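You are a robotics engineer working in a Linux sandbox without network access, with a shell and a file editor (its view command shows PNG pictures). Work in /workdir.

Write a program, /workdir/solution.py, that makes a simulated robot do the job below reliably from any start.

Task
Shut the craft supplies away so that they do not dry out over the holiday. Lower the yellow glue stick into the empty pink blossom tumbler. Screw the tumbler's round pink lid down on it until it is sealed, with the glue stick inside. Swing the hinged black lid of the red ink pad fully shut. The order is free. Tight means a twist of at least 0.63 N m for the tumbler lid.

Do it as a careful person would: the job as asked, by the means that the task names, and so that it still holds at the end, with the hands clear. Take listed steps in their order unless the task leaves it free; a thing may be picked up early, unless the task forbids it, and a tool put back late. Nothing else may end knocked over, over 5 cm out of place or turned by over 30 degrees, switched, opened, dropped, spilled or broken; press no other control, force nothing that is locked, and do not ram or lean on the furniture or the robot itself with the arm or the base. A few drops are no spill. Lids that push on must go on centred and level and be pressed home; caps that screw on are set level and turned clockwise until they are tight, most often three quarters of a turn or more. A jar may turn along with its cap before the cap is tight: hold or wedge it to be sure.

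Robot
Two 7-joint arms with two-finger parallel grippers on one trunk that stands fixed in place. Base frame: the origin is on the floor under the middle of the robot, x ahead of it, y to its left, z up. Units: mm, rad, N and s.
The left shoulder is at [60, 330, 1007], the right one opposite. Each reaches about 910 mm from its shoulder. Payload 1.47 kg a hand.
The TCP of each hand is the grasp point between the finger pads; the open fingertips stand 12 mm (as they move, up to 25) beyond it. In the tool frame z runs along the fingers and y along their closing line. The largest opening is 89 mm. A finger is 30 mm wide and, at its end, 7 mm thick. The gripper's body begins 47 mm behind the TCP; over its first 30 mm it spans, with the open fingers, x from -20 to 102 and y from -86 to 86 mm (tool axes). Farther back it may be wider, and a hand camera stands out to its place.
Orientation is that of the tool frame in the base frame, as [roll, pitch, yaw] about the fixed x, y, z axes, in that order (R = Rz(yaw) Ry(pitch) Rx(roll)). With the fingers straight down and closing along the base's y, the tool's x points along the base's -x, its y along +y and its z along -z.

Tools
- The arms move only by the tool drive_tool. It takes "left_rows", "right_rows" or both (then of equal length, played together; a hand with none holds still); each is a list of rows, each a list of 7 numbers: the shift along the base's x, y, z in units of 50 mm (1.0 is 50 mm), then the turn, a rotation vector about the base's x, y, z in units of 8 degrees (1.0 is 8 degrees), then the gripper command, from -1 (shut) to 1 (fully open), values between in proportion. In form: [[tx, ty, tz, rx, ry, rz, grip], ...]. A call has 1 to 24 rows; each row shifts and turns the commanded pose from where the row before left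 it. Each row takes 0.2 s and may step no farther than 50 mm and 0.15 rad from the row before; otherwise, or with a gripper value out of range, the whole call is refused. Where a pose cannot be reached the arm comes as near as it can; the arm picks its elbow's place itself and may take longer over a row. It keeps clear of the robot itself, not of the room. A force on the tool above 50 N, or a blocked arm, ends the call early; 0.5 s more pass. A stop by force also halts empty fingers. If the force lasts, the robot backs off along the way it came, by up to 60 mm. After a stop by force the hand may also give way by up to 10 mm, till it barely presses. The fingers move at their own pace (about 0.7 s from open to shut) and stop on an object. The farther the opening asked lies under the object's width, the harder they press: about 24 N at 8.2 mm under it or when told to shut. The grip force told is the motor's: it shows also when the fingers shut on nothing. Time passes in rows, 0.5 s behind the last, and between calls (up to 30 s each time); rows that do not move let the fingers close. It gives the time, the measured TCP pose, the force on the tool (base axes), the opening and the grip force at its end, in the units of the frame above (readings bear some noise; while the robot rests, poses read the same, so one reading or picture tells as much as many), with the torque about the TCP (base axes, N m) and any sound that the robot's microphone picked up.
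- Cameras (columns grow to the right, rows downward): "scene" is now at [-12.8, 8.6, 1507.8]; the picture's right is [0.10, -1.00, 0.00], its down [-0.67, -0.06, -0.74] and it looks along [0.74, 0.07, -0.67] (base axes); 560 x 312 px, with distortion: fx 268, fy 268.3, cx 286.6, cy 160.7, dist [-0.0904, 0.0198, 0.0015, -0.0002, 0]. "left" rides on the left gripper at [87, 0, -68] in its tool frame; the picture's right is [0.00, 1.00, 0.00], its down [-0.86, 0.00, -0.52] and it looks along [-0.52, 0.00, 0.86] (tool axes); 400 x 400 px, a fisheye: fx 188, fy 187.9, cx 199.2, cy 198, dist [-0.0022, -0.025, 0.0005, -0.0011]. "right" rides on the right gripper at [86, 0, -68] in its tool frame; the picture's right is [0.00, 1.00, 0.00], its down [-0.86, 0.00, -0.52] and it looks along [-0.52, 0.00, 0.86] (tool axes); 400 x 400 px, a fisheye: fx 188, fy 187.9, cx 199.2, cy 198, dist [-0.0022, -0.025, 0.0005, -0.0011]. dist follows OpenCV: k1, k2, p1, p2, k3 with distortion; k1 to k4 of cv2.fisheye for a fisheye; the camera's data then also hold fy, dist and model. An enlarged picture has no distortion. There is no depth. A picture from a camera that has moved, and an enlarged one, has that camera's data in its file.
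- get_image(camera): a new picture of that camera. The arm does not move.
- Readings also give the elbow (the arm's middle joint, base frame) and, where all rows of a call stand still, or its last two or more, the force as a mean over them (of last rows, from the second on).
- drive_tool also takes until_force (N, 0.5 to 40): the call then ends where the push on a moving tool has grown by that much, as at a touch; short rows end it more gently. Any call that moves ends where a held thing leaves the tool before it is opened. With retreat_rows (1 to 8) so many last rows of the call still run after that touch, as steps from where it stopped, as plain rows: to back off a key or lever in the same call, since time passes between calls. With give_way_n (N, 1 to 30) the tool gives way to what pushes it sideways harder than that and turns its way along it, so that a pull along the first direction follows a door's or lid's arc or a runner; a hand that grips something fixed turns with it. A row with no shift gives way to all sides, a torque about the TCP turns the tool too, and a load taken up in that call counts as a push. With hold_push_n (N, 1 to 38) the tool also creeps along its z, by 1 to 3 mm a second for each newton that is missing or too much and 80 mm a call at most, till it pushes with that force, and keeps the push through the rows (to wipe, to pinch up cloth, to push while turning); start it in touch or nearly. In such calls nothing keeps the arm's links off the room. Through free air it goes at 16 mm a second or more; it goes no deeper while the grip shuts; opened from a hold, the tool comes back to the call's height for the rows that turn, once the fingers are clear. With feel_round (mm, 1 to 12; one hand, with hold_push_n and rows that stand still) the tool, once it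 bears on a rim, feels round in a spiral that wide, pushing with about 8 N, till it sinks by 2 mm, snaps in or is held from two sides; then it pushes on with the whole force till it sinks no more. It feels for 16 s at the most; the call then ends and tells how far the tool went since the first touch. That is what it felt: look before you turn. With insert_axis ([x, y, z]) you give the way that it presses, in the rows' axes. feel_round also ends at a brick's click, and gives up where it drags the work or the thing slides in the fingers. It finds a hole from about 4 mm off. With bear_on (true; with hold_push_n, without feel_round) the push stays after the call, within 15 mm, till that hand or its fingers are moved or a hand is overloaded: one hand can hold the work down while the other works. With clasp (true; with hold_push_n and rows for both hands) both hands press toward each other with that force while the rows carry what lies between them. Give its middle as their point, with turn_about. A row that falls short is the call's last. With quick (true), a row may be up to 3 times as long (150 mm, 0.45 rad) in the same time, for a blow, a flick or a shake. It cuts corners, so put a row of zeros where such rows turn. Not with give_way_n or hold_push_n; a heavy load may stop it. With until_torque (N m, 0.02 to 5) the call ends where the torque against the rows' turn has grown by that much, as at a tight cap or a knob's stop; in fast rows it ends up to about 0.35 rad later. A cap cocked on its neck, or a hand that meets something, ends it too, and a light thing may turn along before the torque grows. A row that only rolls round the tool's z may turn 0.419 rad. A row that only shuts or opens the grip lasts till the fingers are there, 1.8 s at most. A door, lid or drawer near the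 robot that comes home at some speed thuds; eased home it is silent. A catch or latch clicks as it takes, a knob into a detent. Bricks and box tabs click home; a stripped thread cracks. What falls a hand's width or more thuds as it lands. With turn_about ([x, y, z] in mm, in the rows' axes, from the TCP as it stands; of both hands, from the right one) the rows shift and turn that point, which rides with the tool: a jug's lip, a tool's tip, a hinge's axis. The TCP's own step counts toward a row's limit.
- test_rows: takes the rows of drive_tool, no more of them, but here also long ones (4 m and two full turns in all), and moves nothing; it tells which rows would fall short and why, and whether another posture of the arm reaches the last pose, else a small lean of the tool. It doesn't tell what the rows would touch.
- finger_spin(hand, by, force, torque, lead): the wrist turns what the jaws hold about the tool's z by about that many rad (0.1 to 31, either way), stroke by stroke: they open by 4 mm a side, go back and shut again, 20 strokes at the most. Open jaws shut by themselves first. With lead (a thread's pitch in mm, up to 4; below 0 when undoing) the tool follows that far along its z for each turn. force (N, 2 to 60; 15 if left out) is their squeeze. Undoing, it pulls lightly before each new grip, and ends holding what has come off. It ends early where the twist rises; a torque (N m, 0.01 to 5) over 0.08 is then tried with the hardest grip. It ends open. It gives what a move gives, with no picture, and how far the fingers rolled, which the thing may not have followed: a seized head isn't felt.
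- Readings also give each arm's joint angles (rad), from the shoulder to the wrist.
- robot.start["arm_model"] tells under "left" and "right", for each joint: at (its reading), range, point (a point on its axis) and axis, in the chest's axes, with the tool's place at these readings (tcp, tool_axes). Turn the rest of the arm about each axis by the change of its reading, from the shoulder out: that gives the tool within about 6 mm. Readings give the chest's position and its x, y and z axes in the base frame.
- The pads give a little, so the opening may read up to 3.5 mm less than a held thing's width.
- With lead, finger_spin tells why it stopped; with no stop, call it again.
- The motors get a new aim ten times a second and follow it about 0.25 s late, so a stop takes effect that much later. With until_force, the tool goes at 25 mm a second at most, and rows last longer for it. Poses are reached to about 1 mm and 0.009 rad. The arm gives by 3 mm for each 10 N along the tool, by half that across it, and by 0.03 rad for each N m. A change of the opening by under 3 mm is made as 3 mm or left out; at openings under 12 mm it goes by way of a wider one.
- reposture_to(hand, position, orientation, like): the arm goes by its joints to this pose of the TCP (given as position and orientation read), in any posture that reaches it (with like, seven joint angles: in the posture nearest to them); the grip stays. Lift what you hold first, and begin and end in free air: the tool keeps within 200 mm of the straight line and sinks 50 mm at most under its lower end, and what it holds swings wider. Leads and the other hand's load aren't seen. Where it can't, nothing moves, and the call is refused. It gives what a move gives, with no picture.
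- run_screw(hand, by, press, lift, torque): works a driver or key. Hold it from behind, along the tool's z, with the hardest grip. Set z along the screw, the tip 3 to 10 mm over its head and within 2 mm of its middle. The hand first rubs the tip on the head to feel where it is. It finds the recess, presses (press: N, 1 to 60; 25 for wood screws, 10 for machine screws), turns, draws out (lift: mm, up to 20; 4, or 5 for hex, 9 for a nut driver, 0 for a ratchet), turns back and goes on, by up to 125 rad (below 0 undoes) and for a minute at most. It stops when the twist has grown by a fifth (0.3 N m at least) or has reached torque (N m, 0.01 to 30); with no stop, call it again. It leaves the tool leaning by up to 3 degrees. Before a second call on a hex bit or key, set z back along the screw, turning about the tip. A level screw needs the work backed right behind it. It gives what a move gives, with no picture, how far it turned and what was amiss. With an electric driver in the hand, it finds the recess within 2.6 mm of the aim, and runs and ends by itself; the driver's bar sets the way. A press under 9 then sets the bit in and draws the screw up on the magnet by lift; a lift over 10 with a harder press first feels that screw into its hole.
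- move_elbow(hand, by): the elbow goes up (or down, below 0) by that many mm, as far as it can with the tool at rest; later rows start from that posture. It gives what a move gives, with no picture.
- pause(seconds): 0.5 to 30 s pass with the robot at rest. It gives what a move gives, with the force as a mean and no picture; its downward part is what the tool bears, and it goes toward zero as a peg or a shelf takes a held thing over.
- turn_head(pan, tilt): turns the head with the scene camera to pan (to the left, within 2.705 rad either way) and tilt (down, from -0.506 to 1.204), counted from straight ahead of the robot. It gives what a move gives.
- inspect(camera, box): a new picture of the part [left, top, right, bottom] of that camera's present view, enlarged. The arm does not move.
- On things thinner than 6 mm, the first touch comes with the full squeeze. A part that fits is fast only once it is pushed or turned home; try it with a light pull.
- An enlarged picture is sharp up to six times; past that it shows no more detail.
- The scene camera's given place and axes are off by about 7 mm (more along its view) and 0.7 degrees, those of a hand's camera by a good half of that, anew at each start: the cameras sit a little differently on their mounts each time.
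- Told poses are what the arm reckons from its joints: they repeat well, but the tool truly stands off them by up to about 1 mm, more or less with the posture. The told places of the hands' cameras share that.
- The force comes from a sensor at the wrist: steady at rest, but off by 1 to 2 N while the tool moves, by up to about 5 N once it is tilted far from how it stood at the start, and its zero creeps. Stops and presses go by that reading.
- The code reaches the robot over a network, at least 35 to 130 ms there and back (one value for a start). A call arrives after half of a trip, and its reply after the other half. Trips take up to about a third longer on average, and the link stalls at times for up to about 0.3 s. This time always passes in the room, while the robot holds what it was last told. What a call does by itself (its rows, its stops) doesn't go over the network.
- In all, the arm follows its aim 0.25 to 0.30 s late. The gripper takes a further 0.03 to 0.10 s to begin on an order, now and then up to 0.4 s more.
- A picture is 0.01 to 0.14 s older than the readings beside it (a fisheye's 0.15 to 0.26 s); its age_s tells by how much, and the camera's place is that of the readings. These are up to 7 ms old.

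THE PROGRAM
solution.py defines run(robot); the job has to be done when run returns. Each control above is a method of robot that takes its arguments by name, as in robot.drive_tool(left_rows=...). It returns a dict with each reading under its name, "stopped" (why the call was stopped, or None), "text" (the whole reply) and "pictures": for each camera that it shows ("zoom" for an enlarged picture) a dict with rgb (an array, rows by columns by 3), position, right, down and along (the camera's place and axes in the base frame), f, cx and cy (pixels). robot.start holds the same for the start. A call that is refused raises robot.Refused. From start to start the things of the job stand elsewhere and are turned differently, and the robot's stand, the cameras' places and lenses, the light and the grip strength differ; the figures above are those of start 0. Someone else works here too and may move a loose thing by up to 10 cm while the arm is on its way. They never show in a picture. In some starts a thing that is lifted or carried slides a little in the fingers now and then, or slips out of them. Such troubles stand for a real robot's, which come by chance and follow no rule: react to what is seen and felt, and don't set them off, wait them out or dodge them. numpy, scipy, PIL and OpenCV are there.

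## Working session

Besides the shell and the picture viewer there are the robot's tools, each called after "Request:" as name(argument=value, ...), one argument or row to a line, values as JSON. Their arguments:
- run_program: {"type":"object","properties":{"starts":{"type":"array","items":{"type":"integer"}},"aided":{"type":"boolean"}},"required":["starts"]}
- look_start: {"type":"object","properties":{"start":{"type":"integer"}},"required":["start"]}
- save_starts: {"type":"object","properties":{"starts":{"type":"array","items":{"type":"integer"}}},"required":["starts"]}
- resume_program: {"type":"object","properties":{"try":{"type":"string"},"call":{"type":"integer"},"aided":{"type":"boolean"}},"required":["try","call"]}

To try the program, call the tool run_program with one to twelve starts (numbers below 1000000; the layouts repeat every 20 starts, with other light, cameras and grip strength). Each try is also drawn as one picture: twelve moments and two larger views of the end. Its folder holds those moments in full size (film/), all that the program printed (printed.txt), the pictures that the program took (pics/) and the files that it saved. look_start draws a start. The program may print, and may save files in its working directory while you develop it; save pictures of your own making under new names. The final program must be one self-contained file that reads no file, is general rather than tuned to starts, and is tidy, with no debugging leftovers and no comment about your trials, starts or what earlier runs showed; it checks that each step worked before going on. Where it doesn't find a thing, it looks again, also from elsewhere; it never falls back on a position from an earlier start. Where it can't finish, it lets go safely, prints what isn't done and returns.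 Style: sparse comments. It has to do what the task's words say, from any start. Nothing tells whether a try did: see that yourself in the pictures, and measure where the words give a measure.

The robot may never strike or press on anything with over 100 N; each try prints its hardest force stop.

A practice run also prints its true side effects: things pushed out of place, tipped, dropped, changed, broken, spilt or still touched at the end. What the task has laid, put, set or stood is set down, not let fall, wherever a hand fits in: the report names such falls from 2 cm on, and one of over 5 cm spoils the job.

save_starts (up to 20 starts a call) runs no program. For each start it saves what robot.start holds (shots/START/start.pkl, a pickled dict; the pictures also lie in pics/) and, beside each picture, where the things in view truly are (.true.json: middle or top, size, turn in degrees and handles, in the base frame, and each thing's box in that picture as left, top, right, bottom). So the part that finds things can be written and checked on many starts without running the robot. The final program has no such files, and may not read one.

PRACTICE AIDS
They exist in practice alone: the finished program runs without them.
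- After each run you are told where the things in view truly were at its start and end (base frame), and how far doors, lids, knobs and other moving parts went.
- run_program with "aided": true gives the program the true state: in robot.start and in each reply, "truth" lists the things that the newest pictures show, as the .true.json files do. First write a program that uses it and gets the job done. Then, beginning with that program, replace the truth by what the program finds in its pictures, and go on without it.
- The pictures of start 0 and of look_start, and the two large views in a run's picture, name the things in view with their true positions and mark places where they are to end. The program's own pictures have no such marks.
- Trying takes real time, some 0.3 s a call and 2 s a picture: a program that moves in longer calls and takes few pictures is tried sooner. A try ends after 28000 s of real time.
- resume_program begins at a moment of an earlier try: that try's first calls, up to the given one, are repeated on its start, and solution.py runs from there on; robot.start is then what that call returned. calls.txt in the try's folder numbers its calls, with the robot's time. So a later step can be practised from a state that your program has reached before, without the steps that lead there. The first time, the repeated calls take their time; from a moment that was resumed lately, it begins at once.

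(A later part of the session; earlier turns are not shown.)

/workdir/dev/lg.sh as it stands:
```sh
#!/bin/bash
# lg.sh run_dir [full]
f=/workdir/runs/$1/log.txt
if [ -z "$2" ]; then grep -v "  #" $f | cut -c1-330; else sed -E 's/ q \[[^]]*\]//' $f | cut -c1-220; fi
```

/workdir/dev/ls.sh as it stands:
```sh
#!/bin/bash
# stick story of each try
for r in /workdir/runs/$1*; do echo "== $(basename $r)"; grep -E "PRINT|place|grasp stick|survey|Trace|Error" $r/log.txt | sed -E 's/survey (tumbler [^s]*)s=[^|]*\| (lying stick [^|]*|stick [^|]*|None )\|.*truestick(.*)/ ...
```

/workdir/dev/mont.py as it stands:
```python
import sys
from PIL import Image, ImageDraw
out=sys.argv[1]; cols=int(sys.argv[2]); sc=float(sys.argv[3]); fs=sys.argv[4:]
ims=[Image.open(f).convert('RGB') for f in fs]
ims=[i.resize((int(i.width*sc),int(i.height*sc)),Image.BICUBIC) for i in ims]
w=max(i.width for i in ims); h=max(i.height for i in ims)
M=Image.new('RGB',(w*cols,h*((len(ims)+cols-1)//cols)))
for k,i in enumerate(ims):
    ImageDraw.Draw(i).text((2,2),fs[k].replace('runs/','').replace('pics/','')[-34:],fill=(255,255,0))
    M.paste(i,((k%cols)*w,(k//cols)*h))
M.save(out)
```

Request:
run_program(
  starts=[15,17,19,10,0,8,11,1],
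  aided=true,
)

```text
start 15: the program ran to its end; ended at 425 s after 253 calls; force stops 0; side effects: none; picture: runs/029_start15/film.png
truly, at the start (base frame, mm): glue stick middle [720.0, 120.0, 788.0], turned -90.0 degrees; tumbler top [740.0, 0.0, 744.0], turned -90.0 degrees; blossom tumbler middle [740.0, 0.0, 811.0], turned -90.0 degrees; ink pad lid middle [734.0, 250.0, 784.0], turned to 100.6 degrees (shut 0.0, open 180.0)
truly, at the end (base frame, mm): glue stick middle [711.0, 156.0, 753.0], turned -82.0 degrees; tumbler top [648.0, -30.0, 744.0], turned -90.0 degrees; blossom tumbler middle [648.0, -30.0, 811.0], turned -90.0 degrees; ink pad lid middle [685.0, 250.0, 755.0], turned to -0.0 degrees (shut 0.0, open 180.0); ink pad middle [686.0, 250.0, 747.0], turned -90.0 degrees; tumbler lid middle [700.0, -150.0, 751.0], turned -90.0 degrees; lilac puffy sticker middle [865.0, 308.0, 741.0], turned -90.0 degrees; rose puffy sticker middle [895.0, 332.0, 741.0], turned -90.0 degrees; brown gel pen tip middle [871.0, -246.0, 746.0], slid to -0.0 (shut 0.0, open 4.0); sticker sheet middle [900.0, 320.0, 740.0], turned -90.0 degrees
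truly, parts that move: ink pad lid turns from 0 (shut) to 180 (open) degrees: 100.6 at the start, -0 to 100.6 on the way, -0 at the end; left desk drawer slides from 0 (shut) to 330 (open) mm: 0 at the start, 0 to 0 on the way, 0 at the end; brown gel pen tip slides from 0 (shut) to 4 (open) mm: -0 at the start, -0 to -0 on the way, -0 at the end; green gel pen button slides from 0 (shut) to 5 (open) mm: -0 at the start, -0 to -0 on the way, -0 at the end; turquoise gel pen button slides from 0 (shut) to 5 (open) mm: -0 at the start, -0 to -0 on the way, -0 at the end
stow_stick: dropped on purpose
stow_stick: dropped on purpose
stow_stick: the stick is not where it was seen
stow_stick: the left hand fell short
stow_stick: the left hand fell short
stow_stick: the left hand fell short
stow_stick: stopped in row 6 (left hand): the held thing left the tool
stow_stick: the left hand fell short
stow_stick: stopped in row 2 (left hand): the held thing left the tool
stow_stick: stopped in row 4 (left hand): the held thing left the tool
False

start 17: the program ran to its end; ended at 479 s after 371 calls; force stops 0; side effects: none; picture: runs/029_start17/film.png
truly, at the start (base frame, mm): glue stick middle [670.0, 120.0, 788.0], turned -90.0 degrees; tumbler top [690.0, 0.0, 744.0], turned -90.0 degrees; blossom tumbler middle [690.0, 0.0, 811.0], turned -90.0 degrees; ink pad lid middle [684.0, 250.0, 784.0], turned to 100.6 degrees (shut 0.0, open 180.0)
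truly, at the end (base frame, mm): glue stick middle [695.0, 38.0, 753.0], turned -164.0 degrees; tumbler top [594.0, -5.0, 744.0], turned -90.0 degrees; blossom tumbler middle [594.0, -5.0, 811.0], turned -90.0 degrees; ink pad lid middle [635.0, 250.0, 755.0], turned to -0.0 degrees (shut 0.0, open 180.0); ink pad middle [636.0, 250.0, 747.0], turned -90.0 degrees; lilac puffy sticker middle [815.0, 308.0, 741.0], turned -90.0 degrees; tumbler lid middle [650.0, -150.0, 751.0], turned -90.0 degrees; rose puffy sticker middle [845.0, 332.0, 741.0], turned -90.0 degrees; raised right page middle [905.0, -477.0, 786.0], its own corners [[793.0, -433.0, 753.0], [814.0, -558.0, 802.0], [1016.0, -526.0, 802.0], [998.0, -401.0, 753.0]], 96% lying open; sticker sheet middle [850.0, 320.0, 740.0], turned -90.0 degrees; brown gel pen tip middle [821.0, -246.0, 746.0], slid to -0.0 (shut 0.0, open 4.0); blossom notebook middle [884.0, -346.0, 747.0], turned -81.0 degrees; pale puffy sticker middle [875.0, 308.0, 741.0], turned -90.0 degrees; pale pink highlighter cap middle [844.0, -229.0, 745.0], turned -82.0 degrees; rose highlighter cap middle [841.0, -214.0, 746.0], turned -83.0 degrees; red felt pen cap middle [877.0, -686.0, 861.0], turned 78.0 degrees
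truly, parts that move: ink pad lid turns from 0 (shut) to 180 (open) degrees: 100.6 at the start, -0 to 100.6 on the way, -0 at the end; left desk drawer slides from 0 (shut) to 330 (open) mm: 0 at the start, 0 to 0 on the way, 0 at the end; kitchen scale tare button slides from 0 (shut) to 2 (open) mm: -0 at the start, -0 to -0 on the way, -0 at the end; brown gel pen tip slides from 0 (shut) to 4 (open) mm: -0 at the start, -0 to -0 on the way, -0 at the end
stow_stick: dropped on purpose
stow_stick: no hand can get at the stick
stow_stick: no hand can get at the stick
stow_stick: no hand can get at the stick
stow_stick: no hand can get at the stick
stow_stick: no hand can get at the stick
stow_stick: no hand can get at the stick
stow_stick: no hand can get at the stick
stow_stick: no hand can get at the stick
stow_stick: no hand can get at the stick
False

start 19: the program ran to its end; ended at 195 s after 118 calls; force stops 0; side effects: none; picture: runs/029_start19/film.png
truly, at the start (base frame, mm): glue stick middle [620.0, 120.0, 788.0], turned -90.0 degrees; blossom tumbler middle [640.0, 0.0, 811.0], turned -90.0 degrees; ink pad lid middle [634.0, 250.0, 784.0], turned to 100.6 degrees (shut 0.0, open 180.0); tumbler lid middle [600.0, -150.0, 751.0], turned -90.0 degrees
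truly, at the end (base frame, mm): glue stick middle [637.0, 5.0, 792.0], turned 103.0 degrees; tumbler top [640.0, 1.0, 744.0], turned -88.0 degrees; blossom tumbler middle [640.0, 1.0, 811.0], turned -88.0 degrees; ink pad lid middle [586.0, 250.0, 755.0], turned to -0.0 degrees (shut 0.0, open 180.0); ink pad middle [587.0, 250.0, 747.0], turned -90.0 degrees; lilac puffy sticker middle [765.0, 308.0, 741.0], turned -90.0 degrees; raised right page middle [855.0, -477.0, 786.0], its own corners [[743.0, -433.0, 753.0], [764.0, -558.0, 802.0], [966.0, -527.0, 802.0], [948.0, -401.0, 753.0]], 96% lying open; rose puffy sticker middle [795.0, 332.0, 741.0], turned -90.0 degrees; sticker sheet middle [800.0, 320.0, 740.0], turned -90.0 degrees; brown gel pen tip middle [771.0, -246.0, 746.0], slid to -0.0 (shut 0.0, open 4.0); blossom notebook middle [834.0, -346.0, 747.0], turned -81.0 degrees; pale puffy sticker middle [825.0, 308.0, 741.0], turned -90.0 degrees; tumbler lid middle [600.0, -150.0, 751.0], turned -90.0 degrees; pale pink highlighter cap middle [794.0, -229.0, 745.0], turned -82.0 degrees; brown felt pen cap middle [838.0, -678.0, 861.0], turned -12.0 degrees; red felt pen cap middle [827.0, -686.0, 861.0], turned 78.0 degrees
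truly, parts that move: ink pad lid turns from 0 (shut) to 180 (open) degrees: 100.6 at the start, -0 to 100.6 on the way, -0 at the end; notebook cover turns from 0 (shut) to 180 (open) degrees: 180 at the start, 180 to 180 on the way, 180 at the end; left desk drawer slides from 0 (shut) to 330 (open) mm: 0 at the start, 0 to 0 on the way, 0 at the end; brown gel pen tip slides from 0 (shut) to 4 (open) mm: -0 at the start, -0 to -0 on the way, -0 at the end
stow_stick: dropped on purpose
stow_stick: dropped on purpose
stow_stick: stopped in row 5 (right hand): the held thing left the tool
True

start 10: the program ran to its end; ended at 243 s after 160 calls; force stops 9, the hardest at 58 N; side effects: glue was dropped, not set down; picture: runs/029_start10/film.png
truly, at the start (base frame, mm): glue stick middle [620.0, 20.0, 788.0], turned -90.0 degrees; tumbler top [640.0, -100.0, 744.0], turned -90.0 degrees; blossom tumbler middle [640.0, -100.0, 811.0], turned -90.0 degrees; ink pad lid middle [634.0, 150.0, 784.0], turned to 100.6 degrees (shut 0.0, open 180.0); ink pad middle [584.0, 150.0, 747.0], turned -90.0 degrees
truly, at the end (base frame, mm): glue stick middle [689.0, 66.0, 753.0], turned -55.0 degrees; tumbler top [632.0, -99.0, 744.0], turned -116.0 degrees; blossom tumbler middle [632.0, -99.0, 811.0], turned -116.0 degrees; ink pad lid middle [585.0, 149.0, 755.0], turned to -0.0 degrees (shut 0.0, open 180.0); tumbler lid middle [600.0, -250.0, 751.0], turned -90.0 degrees; brown gel pen tip middle [771.0, -346.0, 746.0], slid to -0.0 (shut 0.0, open 4.0); pale pink highlighter cap middle [794.0, -329.0, 745.0], turned -82.0 degrees; rose highlighter cap middle [791.0, -314.0, 746.0], turned -83.0 degrees; coral felt pen cap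 middle [795.0, -295.0, 746.0], turned -87.0 degrees; blue wave pen middle [828.0, -349.0, 745.0], turned -84.0 degrees; blossom notebook middle [834.0, -446.0, 747.0], turned -81.0 degrees; brown gel pen middle [830.0, -337.0, 745.0], turned -81.0 degrees; raised right page middle [855.0, -577.0, 786.0], its own corners [[742.0, -533.0, 753.0], [764.0, -658.0, 802.0], [966.0, -627.0, 802.0], [948.0, -501.0, 753.0]], 96% lying open; lilac puffy sticker middle [765.0, 208.0, 741.0], turned -90.0 degrees; rose puffy sticker middle [795.0, 232.0, 741.0], turned -90.0 degrees; pale pink highlighter middle [850.0, -322.0, 745.0], turned -82.0 degrees
truly, parts that move: ink pad lid turns from 0 (shut) to 180 (open) degrees: 100.6 at the start, -0 to 100.6 on the way, -0 at the end; left desk drawer slides from 0 (shut) to 330 (open) mm: 0 at the start, 0 to 0 on the way, 0 at the end; brown gel pen tip slides from 0 (shut) to 4 (open) mm: -0 at the start, -0 to -0 on the way, -0 at the end; brown gel pen clip turns from 0 (shut) to 12 (open) degrees: -0 at the start, -0 to -0 on the way, -0 at the end
stow_stick: dropped on purpose
stow_stick: stopped in row 8 (right hand): the force on the tool passed its limit at 54 N (the readings are from after the stop)
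stow_stick: stopped in row 8 (right hand): the force on the tool passed its limit at 58 N (the readings are from after the stop)
stow_stick: stopped in row 8 (right hand): the force on the tool passed its limit at 56 N (the readings are from after the stop)
stow_stick: stopped in row 8 (right hand): the force on the tool passed its limit at 58 N (the readings are from after the stop)
stow_stick: stopped in row 8 (right hand): the force on the tool passed its limit at 54 N (the readings are from after the stop)
stow_stick: stopped in row 8 (right hand): the force on the tool passed its limit at 56 N (the readings are from after the stop)
stow_stick: stopped in row 8 (right hand): the force on the tool passed its limit at 54 N (the readings are from after the stop)
stow_stick: stopped in row 8 (right hand): the force on the tool passed its limit at 54 N (the readings are from after the stop)
stow_stick: stopped in row 8 (right hand): the force on the tool passed its limit at 55 N (the readings are from after the stop)
False

start 0: the program ran to its end; ended at 248 s after 163 calls; force stops 0; side effects: none; picture: runs/029_start0/film.png
truly, at the start (base frame, mm): glue stick middle [770.0, 20.0, 788.0], turned -90.0 degrees; tumbler top [790.0, -100.0, 744.0], turned -90.0 degrees; blossom tumbler middle [790.0, -100.0, 811.0], turned -90.0 degrees; ink pad lid middle [784.0, 150.0, 784.0], turned to 100.6 degrees (shut 0.0, open 180.0)
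truly, at the end (base frame, mm): glue stick middle [683.0, -114.0, 792.0], turned 16.0 degrees; tumbler top [686.0, -119.0, 744.0], turned -88.0 degrees; blossom tumbler middle [686.0, -119.0, 811.0], turned -88.0 degrees; ink pad lid middle [735.0, 149.0, 755.0], turned to -0.0 degrees (shut 0.0, open 180.0); tumbler lid middle [750.0, -250.0, 751.0], turned -90.0 degrees; ink pad middle [735.0, 149.0, 747.0], turned -90.0 degrees
truly, parts that move: ink pad lid turns from 0 (shut) to 180 (open) degrees: 100.6 at the start, -0 to 100.6 on the way, -0 at the end; left desk drawer slides from 0 (shut) to 330 (open) mm: 0 at the start, 0 to 0 on the way, 0 at the end; kitchen scale tare button slides from 0 (shut) to 2 (open) mm: -0 at the start, -0 to -0 on the way, -0 at the end; brown gel pen tip slides from 0 (shut) to 4 (open) mm: -0 at the start, -0 to -0 on the way, -0 at the end; turquoise gel pen button slides from 0 (shut) to 5 (open) mm: -0 at the start, -0 to -0 on the way, -0 at the end
stow_stick: dropped on purpose
stow_stick: room had to be made for taking the stick
stow_stick: dropped on purpose
stow_stick: the stick does not stay in one place
stow_stick: the stick does not show in the tumbler
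True

start 8: the program ran to its end; ended at 296 s after 188 calls; force stops 0; side effects: glue was dropped, not set down; picture: runs/029_start8/film.png
truly, at the start (base frame, mm): glue stick middle [720.0, 170.0, 788.0], turned -90.0 degrees; tumbler top [740.0, 50.0, 744.0], turned -90.0 degrees; blossom tumbler middle [740.0, 50.0, 811.0], turned -90.0 degrees; ink pad lid middle [734.0, 300.0, 784.0], turned to 100.6 degrees (shut 0.0, open 180.0)
truly, at the end (base frame, mm): glue stick middle [794.0, 205.0, 753.0], turned -65.0 degrees; tumbler top [625.0, 15.0, 744.0], turned -90.0 degrees; blossom tumbler middle [625.0, 15.0, 811.0], turned -90.0 degrees; ink pad lid middle [684.0, 300.0, 755.0], turned to -0.0 degrees (shut 0.0, open 180.0); ink pad middle [685.0, 300.0, 747.0], turned -90.0 degrees; lilac puffy sticker middle [865.0, 358.0, 741.0], turned -90.0 degrees; rose puffy sticker middle [895.0, 382.0, 741.0], turned -90.0 degrees; sticker sheet middle [900.0, 370.0, 740.0], turned -90.0 degrees; raised right page middle [955.0, -427.0, 786.0], its own corners [[843.0, -383.0, 753.0], [864.0, -508.0, 802.0], [1066.0, -477.0, 802.0], [1048.0, -351.0, 753.0]], 96% lying open; tumbler lid middle [700.0, -100.0, 751.0], turned -90.0 degrees
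truly, parts that move: ink pad lid turns from 0 (shut) to 180 (open) degrees: 100.6 at the start, -0 to 100.6 on the way, -0 at the end; left desk drawer slides from 0 (shut) to 330 (open) mm: 0 at the start, 0 to 0 on the way, 0 at the end; kitchen scale tare button slides from 0 (shut) to 2 (open) mm: -0 at the start, -0 to -0 on the way, -0 at the end; brown gel pen tip slides from 0 (shut) to 4 (open) mm: -0 at the start, -0 to -0 on the way, -0 at the end
shut_pad: the pad is not where it was seen
stow_stick: dropped on purpose
stow_stick: no hand can get at the stick
stow_stick: no hand can get at the stick
stow_stick: no hand can get at the stick
stow_stick: no hand can get at the stick
stow_stick: no hand can get at the stick
stow_stick: no hand can get at the stick
stow_stick: no hand can get at the stick
stow_stick: no hand can get at the stick
stow_stick: no hand can get at the stick
False

start 11: the program ran to its end; ended at 205 s after 129 calls; force stops 0; side effects: none; picture: runs/029_start11/film.png
truly, at the start (base frame, mm): glue stick middle [770.0, 70.0, 788.0], turned -90.0 degrees; tumbler top [790.0, -50.0, 744.0], turned -90.0 degrees; blossom tumbler middle [790.0, -50.0, 811.0], turned -90.0 degrees; ink pad lid middle [784.0, 200.0, 784.0], turned to 100.6 degrees (shut 0.0, open 180.0)
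truly, at the end (base frame, mm): glue stick middle [673.0, -82.0, 792.0], turned 67.0 degrees; tumbler top [675.0, -85.0, 744.0], turned -93.0 degrees; blossom tumbler middle [675.0, -85.0, 811.0], turned -93.0 degrees; ink pad lid middle [735.0, 200.0, 755.0], turned to -0.0 degrees (shut 0.0, open 180.0); tumbler lid middle [750.0, -200.0, 751.0], turned -90.0 degrees; ink pad middle [736.0, 200.0, 747.0], turned -90.0 degrees
truly, parts that move: ink pad lid turns from 0 (shut) to 180 (open) degrees: 100.6 at the start, -0 to 100.6 on the way, -0 at the end; left desk drawer slides from 0 (shut) to 330 (open) mm: 0 at the start, 0 to 0 on the way, 0 at the end; brown gel pen tip slides from 0 (shut) to 4 (open) mm: -0 at the start, -0 to -0 on the way, -0 at the end
stow_stick: the right hand fell short
stow_stick: dropped on purpose
stow_stick: dropped on purpose
True

start 1: the program ran to its end; ended at 345 s after 266 calls; force stops 0; side effects: glue was dropped, not set down; picture: runs/029_start1/film.png
truly, at the start (base frame, mm): glue stick middle [770.0, -30.0, 788.0], turned -90.0 degrees; tumbler top [790.0, -150.0, 744.0], turned -90.0 degrees; blossom tumbler middle [790.0, -150.0, 811.0], turned -90.0 degrees; ink pad lid middle [784.0, 100.0, 784.0], turned to 100.6 degrees (shut 0.0, open 180.0)
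truly, at the end (base frame, mm): glue stick middle [923.0, -47.0, 753.0], turned -25.0 degrees; tumbler top [698.0, -164.0, 744.0], turned -89.0 degrees; blossom tumbler middle [698.0, -164.0, 811.0], turned -89.0 degrees; ink pad lid middle [734.0, 101.0, 755.0], turned to -0.0 degrees (shut 0.0, open 180.0); tumbler lid middle [750.0, -300.0, 751.0], turned -90.0 degrees
truly, parts that move: ink pad lid turns from 0 (shut) to 180 (open) degrees: 100.6 at the start, -0 to 100.6 on the way, -0 at the end; left desk drawer slides from 0 (shut) to 330 (open) mm: 0 at the start, 0 to 0 on the way, 0 at the end; brown gel pen tip slides from 0 (shut) to 4 (open) mm: -0 at the start, -0 to -0 on the way, -0 at the end
stow_stick: dropped on purpose
stow_stick: room had to be made for taking the stick
stow_stick: room had to be made for taking the stick
stow_stick: room had to be made for taking the stick
stow_stick: room had to be made for taking the stick
stow_stick: room had to be made for taking the stick
stow_stick: room had to be made for taking the stick
stow_stick: room had to be made for taking the stick
stow_stick: room had to be made for taking the stick
stow_stick: room had to be made for taking the stick
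False
```

```bash
cd /workdir; dev/ls.sh 029 14
```

```text
== 029_start0
 33.4 place tumbler [ 685. -115.]
 77.4 grasp stick right [761.9 17. 837.1] yaw 0.46 lean 0.55 open 56
 90.4 lying stick [846. 58.] s=0.44 yaw=26 err=[-9. -4.] [[855.0, 62.0, 753.0], 90]
 96.5 place stick [660. -10.]
 108.0 grasp stick left [846.4 62.8 769.8] yaw 0.15 lean 0.70 open 62
 123.8 PRINT stow_stick: room had to be made for taking the stick
 132.4 lying stick [660. -8.] s=0.64 yaw=28 err=[ 0. -1.] [[660.0, -7.0, 752.0], 90]
 144.4 grasp stick right [626.7 -22.2 769.3] yaw 0.45 lean 0.96 open 46
 163.0 lying stick [652. -12.] s=0.65 yaw=24 err=[2. 0.] [[650.0, -12.0, 753.0], 90]
 181.4 PRINT stow_stick: the stick does not stay in one place
 201.1 grasp stick right [618.1 -26.9 769.3] yaw 0.42 lean 0.96 open 46
 233.1 PRINT stow_stick: the stick does not show in the tumbler
 237.7 None [[683.0, -114.0, 792.0], 180]
 243.1 PRINT True
== 029_start1
 32.8 place tumbler [ 700. -165.]
 74.5 grasp stick right [766.3 -32.4 837.4] yaw 0.40 lean 0.50 open 56
 87.3 lying stick [910. -30.] s=0.44 yaw=16 err=[-13. 17.] [[923.0, -47.0, 753.0], 90]
 93.0 place stick [655. -40.]
 110.3 PRINT stow_stick: room had to be made for taking the stick
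 340.9 PRINT False
== 029_start10
 51.9 grasp stick right [620. 18. 839.] yaw 0.56 lean 0.00 open 56
 65.0 lying stick [694. 68.] s=0.57 yaw=36 err=[5. 2.] [[689.0, 66.0, 753.0], 90]
 76.0 PRINT stow_stick: stopped in row 8 (right hand): the force on the tool passed its limit at 54 N (the readings are from after
 94.6 PRINT stow_stick: stopped in row 8 (right hand): the force on the tool passed its limit at 58 N (the readings are from after
 115.6 PRINT stow_stick: stopped in row 8 (right hand): the force on the tool passed its limit at 56 N (the readings are from afte
 134.0 PRINT stow_stick: stopped in row 8 (right hand): the force on the tool passed its limit at 58 N (the readings are from afte
 157.4 PRINT stow_stick: stopped in row 8 (right hand): the force on the tool passed its limit at 54 N (the readings are from afte
 202.2 lying stick [694. 68.] s=0.58 yaw=36 err=[5. 2.] [[689.0, 66.0, 753.0], 90]
 236.1 PRINT stow_stick: stopped in row 8 (right hand): the force on the tool passed its limit at 55 N (the readings are from afte
 236.1 PRINT False
== 029_start11
 33.1 place tumbler [675. -85.]
 58.8 PRINT stow_stick: the right hand fell short
 107.7 grasp stick left [763.2 71.7 838. ] yaw -0.35 lean 0.40 open 56
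 121.6 lying stick [704. 98.] s=0.68 yaw=162 err=[-5. 7.] [[709.0, 91.0, 753.0], 90]
 134.4 grasp stick right [667. 108.2 769.3] yaw -0.35 lean 0.96 open 46
 155.1 lying stick [696. 116.] s=0.65 yaw=162 err=[-7. 8.] [[703.0, 108.0, 753.0], 90]
 167.9 grasp stick right [661. 124.2 769.3] yaw -0.35 lean 0.96 open 46
 201.8 PRINT True
 205.0 None [[673.0, -82.0, 792.0], 0]
== 029_start15
 32.1 place tumbler [650. -30.]
 83.3 grasp stick left [718.1 124.6 838.9] yaw -0.30 lean 0.15 open 56
 98.2 lying stick [842. 142.] s=0.38 yaw=14 err=[ 17. -11.] [[825.0, 153.0, 753.0], 90]
 116.0 grasp stick left [790.1 146.6 769.3] yaw 0.28 lean 0.96 open 46
 132.6 lying stick [846. 142.] s=0.38 yaw=12 err=[ 18. -13.] [[828.0, 155.0, 753.0], 90]
 147.3 PRINT stow_stick: the stick is not where it was seen
 151.3 lying stick [830. 158.] s=0.38 yaw=12 err=[2. 3.] [[828.0, 155.0, 753.0], 90]
 168.3 grasp stick left [791.4 149.4 769.3] yaw 0.21 lean 0.96 open 46
 181.2 PRINT stow_stick: the left hand fell short
 203.6 lying stick [830. 162.] s=0.36 yaw=10 err=[2. 3.] [[828.0, 159.0, 753.0], 90]
 221.5 grasp stick left [791.4 153.4 769.3] yaw 0.21 lean 0.96 open 46
 258.5 lying stick [832. 164.] s=0.37 yaw=10 err=[4. 3.] [[828.0, 161.0, 753.0], 90]
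 276.6 grasp stick left [793.2 156.8 769.3] yaw 0.17 lean 0.96 open 46
 314.6 lying stick [832. 166.] s=0.38 yaw=12 err=[4. 2.] [[828.0, 164.0, 753.0], 90]
== 029_start17
 33.3 place tumbler [635. -5.]
 81.5 grasp stick left [670. 118. 839.] yaw -0.33 lean 0.00 open 56
 95.0 None [[695.0, 38.0, 753.0], 90]
 115.7 place tumbler [595. -5.]
 168.8 PRINT stow_stick: no hand can get at the stick
 475.1 PRINT False
== 029_start19
 57.5 grasp stick left [618. 126. 839.] yaw -0.35 lean 0.00 open 56
 72.0 lying stick [706. 96.] s=0.57 yaw=-16 err=[12. -8.] [[694.0, 104.0, 753.0], 90]
 94.2 grasp stick left [658.1 117.4 769.3] yaw -0.28 lean 0.96 open 46
 114.0 lying stick [518. 130.] s=0.75 yaw=172 err=[-4. -4.] [[522.0, 134.0, 753.0], 90]
 128.3 grasp stick right [476.9 139.8 769.3] yaw -0.14 lean 0.96 open 46
 137.5 PRINT stow_stick: stopped in row 5 (right hand): the held thing left the tool
 142.9 lying stick [518. 138.] s=0.76 yaw=174 err=[-6. -3.] [[524.0, 141.0, 753.0], 90]
 156.2 grasp stick right [482.8 144.3 769.3] yaw -0.10 lean 0.96 open 46
 189.5 PRINT True
 194.5 None [[637.0, 5.0, 792.0], 0]
== 029_start8
 11.0 PRINT shut_pad: the pad is not where it was seen
 41.3 place tumbler [625. 15.]
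 99.0 grasp stick left [718.7 170.3 838.9] yaw -0.24 lean 0.10 open 56
 112.5 lying stick [806. 214.] s=0.55 yaw=26 err=[12. 9.] [[794.0, 205.0, 753.0], 90]
 129.2 PRINT stow_stick: no hand can get at the stick
 292.1 PRINT False
```

```bash
cd /workdir; dev/lg.sh 029_start10 full | awk '$1>62 && $1<100' | cut -c1-200
```

```text
  64.0   #43 r driv 7  [620.1, -399.5, 1079.7] [-3.14, -0.0, 0.01] F [0.0, 0.2, 0.6] Tz 0.0 w 88.8 0.0 
  65.0 survey tumbler [ 632. -104.] s=0.83 err=[-8. -4.] | lying stick [694.  68.] s=0.57 yaw=36 err=[5. 2.] | lid [ 600. -252.] s=0.93 err=[ 0. -2.] | shut pad [580. 144.] s=0.98 yaw=0 err=[-6. -5.] 
  68.8   #46 r driv 10  [632.1, -103.1, 949.8] [-3.14, 0.0, 0.38] F [0.1, 0.4, 0.6] Tz -0.01 w 88.8 0.0 
  68.8    fit mouth score 1.00 agree 0.97 [ 640.6 -101.2]
  68.8 look right high tumbler [ 640.6 -101.2] s=0.83 err=[ 0.6 -1.2]
  70.4   #48 r driv 4  [640.3, -100.3, 939.0] [-3.14, 0.0, 0.38] F [0.2, 0.6, 0.2] Tz 0.0 w 88.8 0.0 
  70.4    fit mouth score 1.00 agree 1.00 [ 640.2 -100.8]
  70.4 look right close tumbler [ 640.2 -100.8] s=0.83 err=[ 0.2 -0.8]
  70.4 grasp tumbler right [ 640.2 -100.8  874. ] yaw 0.38 lean 0.00 open 89
  73.5   #50 r driv 12  [617.3, 12.2, 949.6] [3.14, -0.96, 0.63] F [3.0, 2.7, 0.7] Tz -0.05 w 45.6 0.0 
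  73.5 look right high lying stick [696.  70.] s=0.66 yaw=36 err=[7. 4.]
  76.0   #52 r driv 8  [627.2, 23.5, 852.3] [2.96, -0.97, 0.78] F [3.1, 2.9, 0.6] Tz -0.11 w 45.6 0.0 stopped in row 8 (right hand): the force on the tool passed its limit at 54 N (the readings are fr
  76.0 PRINT stow_stick: stopped in row 8 (right hand): the force on the tool passed its limit at 54 N (the readings are from after the stop)
  77.8   #53 r driv 5  [582.2, -4.9, 953.5] [3.01, -0.99, 0.75] F [3.2, 3.2, 0.8] Tz -0.1 w 45.6 0.0 
  80.8   #54 r driv 12  [619.7, -399.6, 1079.0] [3.11, 0.0, 0.06] F [-0.2, 0.8, 0.2] Tz 0.0 w 88.4 0.1 
  81.9 survey tumbler [ 632. -100.] s=0.82 err=[-7.  0.] | lying stick [694.  68.] s=0.57 yaw=36 err=[5. 2.] | lid [ 600. -252.] s=0.91 err=[ 0. -2.] | shut pad [580. 144.] s=0.98 yaw=0 err=[-6. -5.] 
  85.8   #57 r driv 10  [632.0, -99.6, 949.1] [3.1, 0.0, 0.44] F [-0.1, 0.1, 0.2] Tz 0.0 w 88.4 0.2 
  86.6   #58 r driv 1  [631.7, -99.4, 950.3] [-3.14, 0.0, 0.38] F [0.1, -0.1, 0.0] Tz -0.01 w 88.4 0.0 
  86.6    fit mouth score 1.00 agree 1.00 [ 639.4 -100.4]
  86.6 look right high tumbler [ 639.4 -100.4] s=0.82 err=[ 0.4 -0.4]
  88.2   #60 r driv 4  [639.2, -100.5, 939.3] [-3.14, 0.0, 0.37] F [-0.1, 0.2, 0.1] Tz 0.0 w 88.4 0.0 
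  88.2    fit mouth score 1.00 agree 1.00 [ 639.2 -100.6]
  88.2 look right close tumbler [ 639.2 -100.6] s=0.82 err=[ 0.2 -0.6]
  88.2 grasp tumbler right [ 639.2 -100.6  874. ] yaw 0.38 lean 0.00 open 89
  91.2   #62 r driv 12  [616.3, 12.5, 949.8] [-3.13, -0.96, 0.62] F [3.0, 2.9, 1.0] Tz -0.07 w 46.4 0.1 
  92.1   #63 r driv 1  [617.9, 12.3, 950.5] [3.14, -0.96, 0.63] F [2.8, 3.0, 0.7] Tz -0.1 w 46.4 0.1 
  92.1 look right high lying stick [696.  70.] s=0.66 yaw=36 err=[7. 4.]
  94.6   #65 r driv 8  [627.3, 23.8, 853.8] [2.97, -0.96, 0.78] F [2.9, 3.1, 0.4] Tz -0.15 w 46.4 0.0 stopped in row 8 (right hand): the force on the tool passed its limit at 58 N (the readings are fr
  94.6 PRINT stow_stick: stopped in row 8 (right hand): the force on the tool passed its limit at 58 N (the readings are from after the stop)
  96.3   #66 r driv 5  [583.1, -6.4, 952.3] [3.02, -0.99, 0.74] F [3.0, 3.2, 0.8] Tz -0.12 w 46.4 0.1 
  99.8   #67 r driv 12  [620.6, -398.4, 1079.9] [3.1, 0.0, 0.05] F [-0.2, 0.2, 0.3] Tz -0.02 w 88.8 0.1 
```

```bash
cd /workdir; ls runs/029_start10/film; grep "#52 \|#50 " runs/029_start10/log.txt | cut -c1-420; python3 dev/mont.py pics/a.png 3 0.9 runs/029_start10/film/$(ls runs/029_start10/film | sed -n 5p) runs/029_start10/film/$(ls runs/029_start10/film | sed -n 6p) runs/029_start10/film/$(ls runs/029_start10/film | sed -n 8p) runs/029_start10/film/$(ls runs/029_start10/film | sed -n 9p) runs/029_start10/film/$(ls runs/029_start10/film | sed -n 12p) $(ls runs/029_start10/pics/05*right.png | tail -1)
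```

```text
00_0s.png
01_21s.png
02_40s.png
03_58s.png
04_76s.png
05_95s.png
06_107s.png
07_128s.png
08_155s.png
09_183s.png
10_218s.png
11_243s.png
  73.5   #50 r driv 12  [617.3, 12.2, 949.6] [3.14, -0.96, 0.63] F [3.0, 2.7, 0.7] Tz -0.05 w 45.6 0.0 q [ 0.2  0.4  0.3  2.2 -0.1 -0.3 -0.1] 
  76.0   #52 r driv 8  [627.2, 23.5, 852.3] [2.96, -0.97, 0.78] F [3.1, 2.9, 0.6] Tz -0.11 w 45.6 0.0 q [ 0.5  0.6  0.1  2.1  0.1 -0.6 -0.2] stopped in row 8 (right hand): the force on the tool passed its limit at 54 N (the readings are from after the stop); the commanded pose is now the measured one
```

View /workdir/pics/a.png

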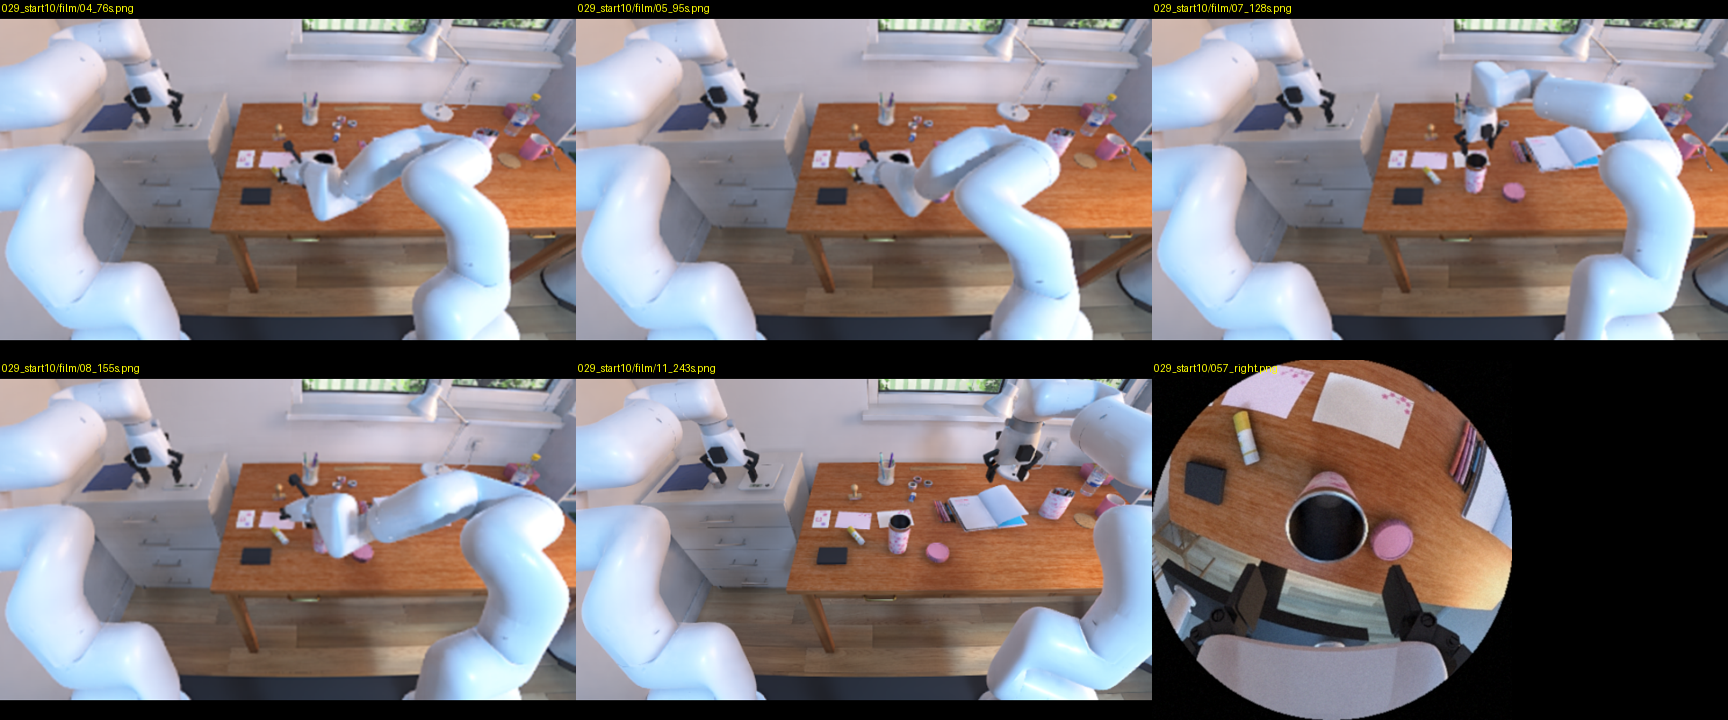

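```bash
cd /workdir; f=runs/029_start15/log.txt; awk '$1>168 && $1<183' $f | cut -c1-260; echo; awk '$1>44 && $1<60' runs/029_start11/log.txt | cut -c1-230; echo; dev/lg.sh 029_start0 | awk '$1>170 && $1<182' | cut -c1-200;  echo; dev/lg.sh 029_start17 | awk '$1>130 && $1<170' | cut -c1-200; dev/lg.sh 029_start8 | awk '$1>112 && $1<130' | cut -c1-200; grep -E "#.* driv.*" runs/029_start1/log.txt | awk '$1>93 && $1<111' | cut -c1-150
```

```text
 168.3   #110 l driv 8  [739.1, 140.9, 805.9] [-3.14, -0.96, 0.21] F [-0.8, -0.6, 1.5] Tz 0.03 w 46.2 0.0 q [ 0.9  0.9 -0.8  1.6 -1.6  0.   2.4] 
 168.3 look left close lying stick [832. 158.] s=0.61 yaw=12 err=[4. 3.]
 168.3 grasp stick left [791.4 149.4 769.3] yaw 0.21 lean 0.96 open 46
 169.6   #112 l driv 2  [756.0, 142.7, 794.9] [-3.14, -0.96, 0.21] F [-1.1, -0.1, 1.3] Tz -0.01 w 46.2 0.1 q [ 0.9  1.  -0.8  1.6 -1.5  0.   2.4] 
 170.3   #113 l driv 1  [754.8, 141.3, 794.9] [-3.14, -0.96, 0.21] F [-1.0, -0.4, 1.3] Tz 0.02 w 46.2 0.0 q [ 0.9  1.  -0.8  1.6 -1.5  0.   2.4] 
 171.3   #114 l driv 2  [754.9, 141.3, 795.1] [-3.14, -0.96, 0.21] F [-1.0, -0.3, 1.4] Tz 0.0 w 46.2 0.1 q [ 0.9  1.  -0.8  1.6 -1.5  0.   2.4] 
 175.2   #115 l driv 15 {'until_force': 5.0} [791.4, 149.4, 769.7] [-3.14, -0.96, 0.21] F [-1.0, -0.1, 1.3] Tz -0.02 w 46.2 0.1 q [ 0.7  1.1 -0.7  1.4 -1.4  0.   2.2] 
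 176.4   #116 l driv 1  [791.3, 149.4, 769.6] [-3.14, -0.96, 0.21] F [-0.9, -0.2, 1.3] Tz 0.0 w 25.2 28.1 q [ 0.7  1.1 -0.7  1.4 -1.4  0.   2.2] 
 180.2   #117 l driv 24  [720.5, 62.1, 993.2] [3.14, -0.35, 0.86] F [0.2, -0.4, 0.8] Tz 0.02 w 24.8 27.7 q [ 0.5  1.1 -0.1  0.4 -0.3  1.6  1.3] 
 181.2   #118 l driv 2  [713.5, 53.1, 993.3] [3.1, -0.3, 0.94] F [0.0, -0.2, 0.5] Tz -0.01 w 24.8 27.1 q [ 0.6  1.  -0.2  0.5 -0.1  1.5  1.4] 
 181.2 PRINT stow_stick: the left hand fell short
 182.2   #119 l driv 2 {'until_force': 20.0} [713.6, 53.5, 993.5] [3.1, -0.3, 0.94] F [0.1, -0.1, 0.6] Tz 0.0 w 24.8 27.6 q [ 0.5  1.  -0.2  0.5 -0.1  1.6  1.4] 

  45.3   #27 r driv 5  [769.6, -57.0, 923.3] [3.14, -0.4, 0.37] F [0.2, 0.0, 0.0] Tz 0.0 w 88.7 0.0 q [ 0.3  0.8  0.1  1.1 -0.1  0.8  0. ] 
  45.3    fit mouth score 1.00 agree 0.73 [790.6 -50. ]
  45.3 mount right [-2.9  1.8 -3.5  0.3  0.4  0.2]
  45.3    fit mouth score 1.00 agree 0.97 [790.3 -49.9]
  45.3 look right close tumbler [790.3 -49.9] s=0.95 err=[0.3 0.1]
  45.3 grasp tumbler right [790.3 -49.9 863.6] yaw 0.37 lean 0.40 open 89
  46.5   #30 r driv 2  [774.1, -56.9, 904.1] [3.14, -0.4, 0.38] F [0.2, -0.2, -0.1] Tz 0.02 w 88.7 0.1 q [ 0.3  0.8  0.1  1.1 -0.1  0.8  0. ] 
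  47.3   #31 r driv 1  [773.7, -55.5, 905.7] [3.14, -0.4, 0.37] F [0.4, 0.2, 0.1] Tz 0.0 w 88.7 0.0 q [ 0.3  0.8  0.1  1.1 -0.1  0.8  0.1] 
  48.3   #32 r driv 2  [773.7, -55.7, 905.4] [3.14, -0.4, 0.37] F [0.4, 0.1, 0.1] Tz 0.01 w 88.7 0.0 q [ 0.3  0.8  0.1  1.1 -0.1  0.8  0.1] 
  52.3   #33 r driv 15 {'until_force': 5.0} [790.2, -49.1, 863.2] [3.14, -0.4, 0.37] F [0.3, 0.0, 0.2] Tz 0.0 w 88.7 0.0 q [ 0.3  1.   0.1  1.  -0.1  0.8  0.1] 
  54.0   #34 r driv 1  [790.3, -49.5, 863.4] [3.14, -0.4, 0.36] F [0.1, -0.4, 0.1] Tz 0.0 w 76.8 28.0 q [ 0.3  1.   0.1  1.  -0.1  0.8  0. ] 
  55.0   #35 r driv 2  [789.7, -49.3, 870.7] [3.14, -0.4, 0.37] F [0.3, 0.1, -1.9] Tz 0.0 w 76.8 27.8 q [ 0.3  1.   0.1  1.  -0.1  0.8  0. ] 
  55.8   #36 r driv 1  [791.1, -50.1, 871.3] [-3.13, -0.4, 0.36] F [0.3, 0.0, -1.9] Tz 0.0 w 76.8 28.1 q [ 0.3  1.   0.1  1.  -0.1  0.8  0. ] 
  58.0   #37 r driv 8  [675.9, -85.2, 876.2] [-3.13, -0.41, 0.36] F [1.7, 0.8, 3.7] Tz -0.01 w 77.2 27.8 q [ 0.3  0.5  0.1  1.8 -0.1  0.5  0.1] 
  58.8   #38 r driv 1  [676.1, -84.1, 876.1] [-3.14, -0.41, 0.37] F [1.5, 0.5, 7.5] Tz -0.03 w 77.2 27.5 q [ 0.3  0.5  0.1  1.8 -0.1  0.4  0.1] 
  58.8 PRINT stow_stick: the right hand fell short
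  59.8   #39 r driv 2  [676.1, -84.1, 876.1] [-3.14, -0.41, 0.37] F [1.6, 0.7, 7.6] Tz -0.03 w 77.2 27.7 q [ 0.3  0.5  0.1  1.8 -0.1  0.4  0.1] 

 173.8 look right high lying stick [656.  -8.] s=0.63 yaw=24 err=[6. 4.]
 176.3 look right close lying stick [666.  -4.] s=0.65 yaw=26 err=[16.  8.]
 178.0 look right close lying stick [656. -10.] s=0.67 yaw=26 err=[6. 2.]
 179.7 look right close lying stick [666.  -4.] s=0.65 yaw=26 err=[16.  8.]
 181.4 look right close lying stick [656. -10.] s=0.66 yaw=26 err=[6. 2.]
 181.4 PRINT stow_stick: the stick does not stay in one place

 138.5 survey tumbler [588.   0.] s=0.80 err=[-6.  5.] | None | lid [ 644. -144.] s=0.94 err=[-6.  6.] | shut pad [634. 248.] s=0.97 yaw=0 err=[-2. -2.] skew [0. 0.] padlid -0.0 truelid [[650.0, -150.
 142.7    fit mouth score 1.00 agree 0.86 [594.7  -6.2]
 142.7 look right high tumbler [594.7  -6.2] s=0.80 err=[ 0.7 -1.2]
 145.1    fit mouth score 1.00 agree 0.86 [594.6  -5.8]
 145.1 look right close tumbler [594.6  -5.8] s=0.80 err=[ 0.6 -0.8]
 145.1 grasp tumbler right [594.6  -5.8 874. ] yaw 0.54 lean 0.00 open 89
 164.4 look right high stick [710.  14.] s=0.63 err=[ 15. -24.]
 167.3 look right close lying stick [696.  34.] s=0.84 yaw=-74 err=[ 1. -4.]
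 168.8 PRINT stow_stick: no hand can get at the stick
 112.5 survey tumbler [628.  20.] s=0.84 err=[3. 5.] | lying stick [806. 214.] s=0.55 yaw=26 err=[12.  9.] | lid [708. -92.] s=0.93 err=[8. 8.] | shut pad [684. 302.] s=0.98 yaw=0 err=[-1.  2.] skew [
 117.6    fit mouth score 1.00 agree 0.87 [624.5  15.1]
 117.6 look right high tumbler [624.5  15.1] s=0.84 err=[-0.5  0.1]
 120.0    fit mouth score 1.00 agree 0.86 [624.4  14.7]
 120.0 look right close tumbler [624.4  14.7] s=0.84 err=[-0.6 -0.3]
 120.0 grasp tumbler right [624.4  14.7 874. ] yaw 0.55 lean 0.00 open 89
 129.2 look left high lying stick [802. 208.] s=0.64 yaw=26 err=[8. 3.]
 129.2 PRINT stow_stick: no hand can get at the stick
  94.5   #65 r driv 4  [700.7, -165.7, 950.8] [3.14, -0.0, 0.26] F [0.0, -0.1, 0.1] Tz 0.0 w 88.7 0.0 q [ 0.2  0.7  0.1  1.  -0.1  1.4  0. ] 
  95.3   #66 r driv 1  [699.0, -165.7, 950.5] [-3.14, -0.0, 0.26] F [0.2, -0.1, 0.1] Tz -0.01 w 88.7 0.0 q [ 0.2  0.7  0.1  1.1 -0.   1.4  0. ] 
  96.8   #68 r driv 4  [698.6, -165.0, 927.0] [-3.14, 0.0, 0.25] F [0.0, 0.0, 0.1] Tz -0.01 w 88.7 0.0 q [ 0.2  0.7  0.1  1.1 -0.   1.3  0. ] 
  97.8   #70 r driv 2  [699.8, -165.8, 907.4] [-3.14, 0.0, 0.25] F [-0.1, 0.0, 0.1] Tz -0.01 w 88.7 0.0 q [ 0.2  0.7  0.1  1.2 -0.   1.2  0. ] 
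  98.8   #71 r driv 2  [699.7, -165.8, 907.4] [-3.14, 0.0, 0.25] F [-0.2, 0.2, 0.1] Tz 0.0 w 88.7 0.1 q [ 0.2  0.7  0.1  1.2 -0.   1.2  0. ] 
 102.8   #72 r driv 15 {'until_force': 5.0} [699.8, -165.8, 862.5] [-3.14, 0.0, 0.25] F [-0.1, 0.1, 0.2] Tz 0.0 w 88.7 0.1 q [ 0.2  0.8  0.1  1.2 -0. 
 104.5   #73 r driv 1  [699.7, -165.4, 862.6] [-3.14, 0.0, 0.25] F [-0.3, 0.4, 0.2] Tz 0.0 w 75.7 27.6 q [ 0.2  0.8  0.1  1.2 -0.   1.1  0. ] 
 105.5   #74 r driv 2  [699.2, -166.0, 869.8] [-3.14, 0.0, 0.25] F [-0.2, 0.1, -1.9] Tz -0.01 w 75.7 27.4 q [ 0.2  0.8  0.1  1.2 -0.   1.2  0. ] 
 106.3   #75 r driv 1  [700.5, -164.2, 870.8] [3.14, 0.0, 0.25] F [-0.3, 0.4, -2.4] Tz 0.0 w 75.7 27.7 q [ 0.2  0.8  0.1  1.2 -0.1  1.2  0. ] 
 107.3   #76 r driv 2  [700.4, -165.2, 870.6] [3.14, 0.0, 0.25] F [-0.2, 0.2, -2.0] Tz 0.0 w 75.7 28.1 q [ 0.2  0.8  0.1  1.2 -0.1  1.2  0. ] 
 109.4   #77 r driv 10 {'until_force': 3.0} [700.6, -164.4, 862.9] [3.14, 0.0, 0.25] F [-0.1, 0.0, -1.7] Tz 0.0 w 75.7 27.9 q [ 0.2  0.8  0.1  1.2 -0.
 110.3   #78 r driv 1  [700.7, -164.3, 863.1] [3.14, 0.0, 0.25] F [-0.1, 0.0, 0.1] Tz 0.0 w 88.7 0.0 q [ 0.2  0.8  0.1  1.2 -0.1  1.1  0. ] 
```

```bash
cd /workdir; grep -n "inspect\|get_image" runs/029_start0/calls.txt | awk -F'[: ]' '{print $1, $3, $5}' | tail -16 | tr '\n' ';'; ls runs/029_start0/pics/*.png | tail -16 | xargs -n1 basename | tr '\n' ' '; dev/lg.sh 029_start11 full | awk '$1>58 && $1<80' | cut -c1-170
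```

```text
113 173.8 get_image;115 176.4 inspect;117 178.1 inspect;119 179.8 inspect;121 181.5 inspect;125 188.7 inspect;127 192.6 get_image;130 195.0 inspect;132 198.6 get_image;134 201.2 inspect;141 216.2 get_image;151 233.3 get_image;155 237.8 inspect;157 241.6 get_image;159 243.2 inspect;163 247.9 inspect;138_right.png 141_zoom.png 143_zoom.png 145_zoom.png 147_zoom.png 152_zoom.png 154_right.png 157_zoom.png 160_right.png 162_zoom.png 170_right.png 182_right.png 186_zoom.png 188_right.png 190_zoom.png 195_zoom.png   58.8   #38 r driv 1  [676.1, -84.1, 876.1] [-3.14, -0.41, 0.37] F [1.5, 0.5, 7.5] Tz -0.03 w 77.2 27.5 
  58.8 PRINT stow_stick: the right hand fell short
  59.8   #39 r driv 2  [676.1, -84.1, 876.1] [-3.14, -0.41, 0.37] F [1.6, 0.7, 7.6] Tz -0.03 w 77.2 27.7 
  61.2   #40 r driv 12 {'until_force': 3.0} [674.7, -84.5, 875.6] [3.14, -0.4, 0.37] F [0.4, -0.3, -0.8] Tz 0.0 w 77.2 27.8 stopped in row 4 (
  62.2   #41 r driv 1  [674.3, -85.3, 875.8] [-3.14, -0.39, 0.37] F [0.4, 0.1, 0.1] Tz 0.0 w 88.7 0.0 
  63.6   #42 r driv 4  [649.9, -94.0, 950.0] [-3.14, -0.39, 0.37] F [0.5, 0.1, 0.0] Tz 0.0 w 88.4 0.1 
  65.6   #43 r driv 7  [619.7, -399.3, 1079.9] [-3.14, -0.0, 0.0] F [0.1, 0.2, 0.0] Tz -0.01 w 88.7 0.1 
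  66.7 survey tumbler [692. -76.] s=0.92 err=[-4.  2.] | stick [776.  76.] s=0.80 err=[6. 6.] | lid [ 756. -196.] s=0.83 err=[6. 4.] | shut pad [734. 204.] s=0.98 yaw=0 e
  66.7 place tumbler [675. -85.]
  70.3   #46 r driv 11  [688.9, -77.0, 950.6] [3.14, -0.05, 0.38] F [0.3, 0.1, 0.4] Tz -0.01 w 88.7 0.1 
  70.3    fit mouth score 1.00 agree 0.98 [696.2 -78.1]
  70.3 look right high tumbler [696.2 -78.1] s=0.92 err=[ 0.2 -0.1]
  71.9   #48 r driv 4  [693.4, -79.9, 927.7] [3.14, -0.05, 0.38] F [0.3, 0.1, 0.1] Tz 0.0 w 88.4 0.1 
  71.9    fit mouth score 1.00 agree 0.87 [695.7 -77.7]
  71.9 look right close tumbler [695.7 -77.7] s=0.92 err=[-0.3  0.3]
  71.9 grasp tumbler right [695.7 -77.7 862.2] yaw 0.38 lean 0.05 open 89
  73.0   #50 r driv 2  [693.5, -78.9, 908.1] [3.14, -0.05, 0.38] F [0.1, 0.2, 0.1] Tz 0.0 w 88.4 0.0 
  73.8   #51 r driv 1  [693.7, -78.7, 907.6] [3.14, -0.05, 0.37] F [0.7, 0.0, 0.0] Tz 0.0 w 88.7 0.0 
  74.8   #52 r driv 2  [693.8, -78.8, 906.5] [3.14, -0.05, 0.37] F [0.3, 0.2, 0.2] Tz 0.0 w 88.7 0.1 
  78.8   #53 r driv 15 {'until_force': 5.0} [696.0, -78.2, 862.6] [3.14, -0.05, 0.37] F [0.3, 0.0, 0.3] Tz 0.0 w 88.7 0.0 
```

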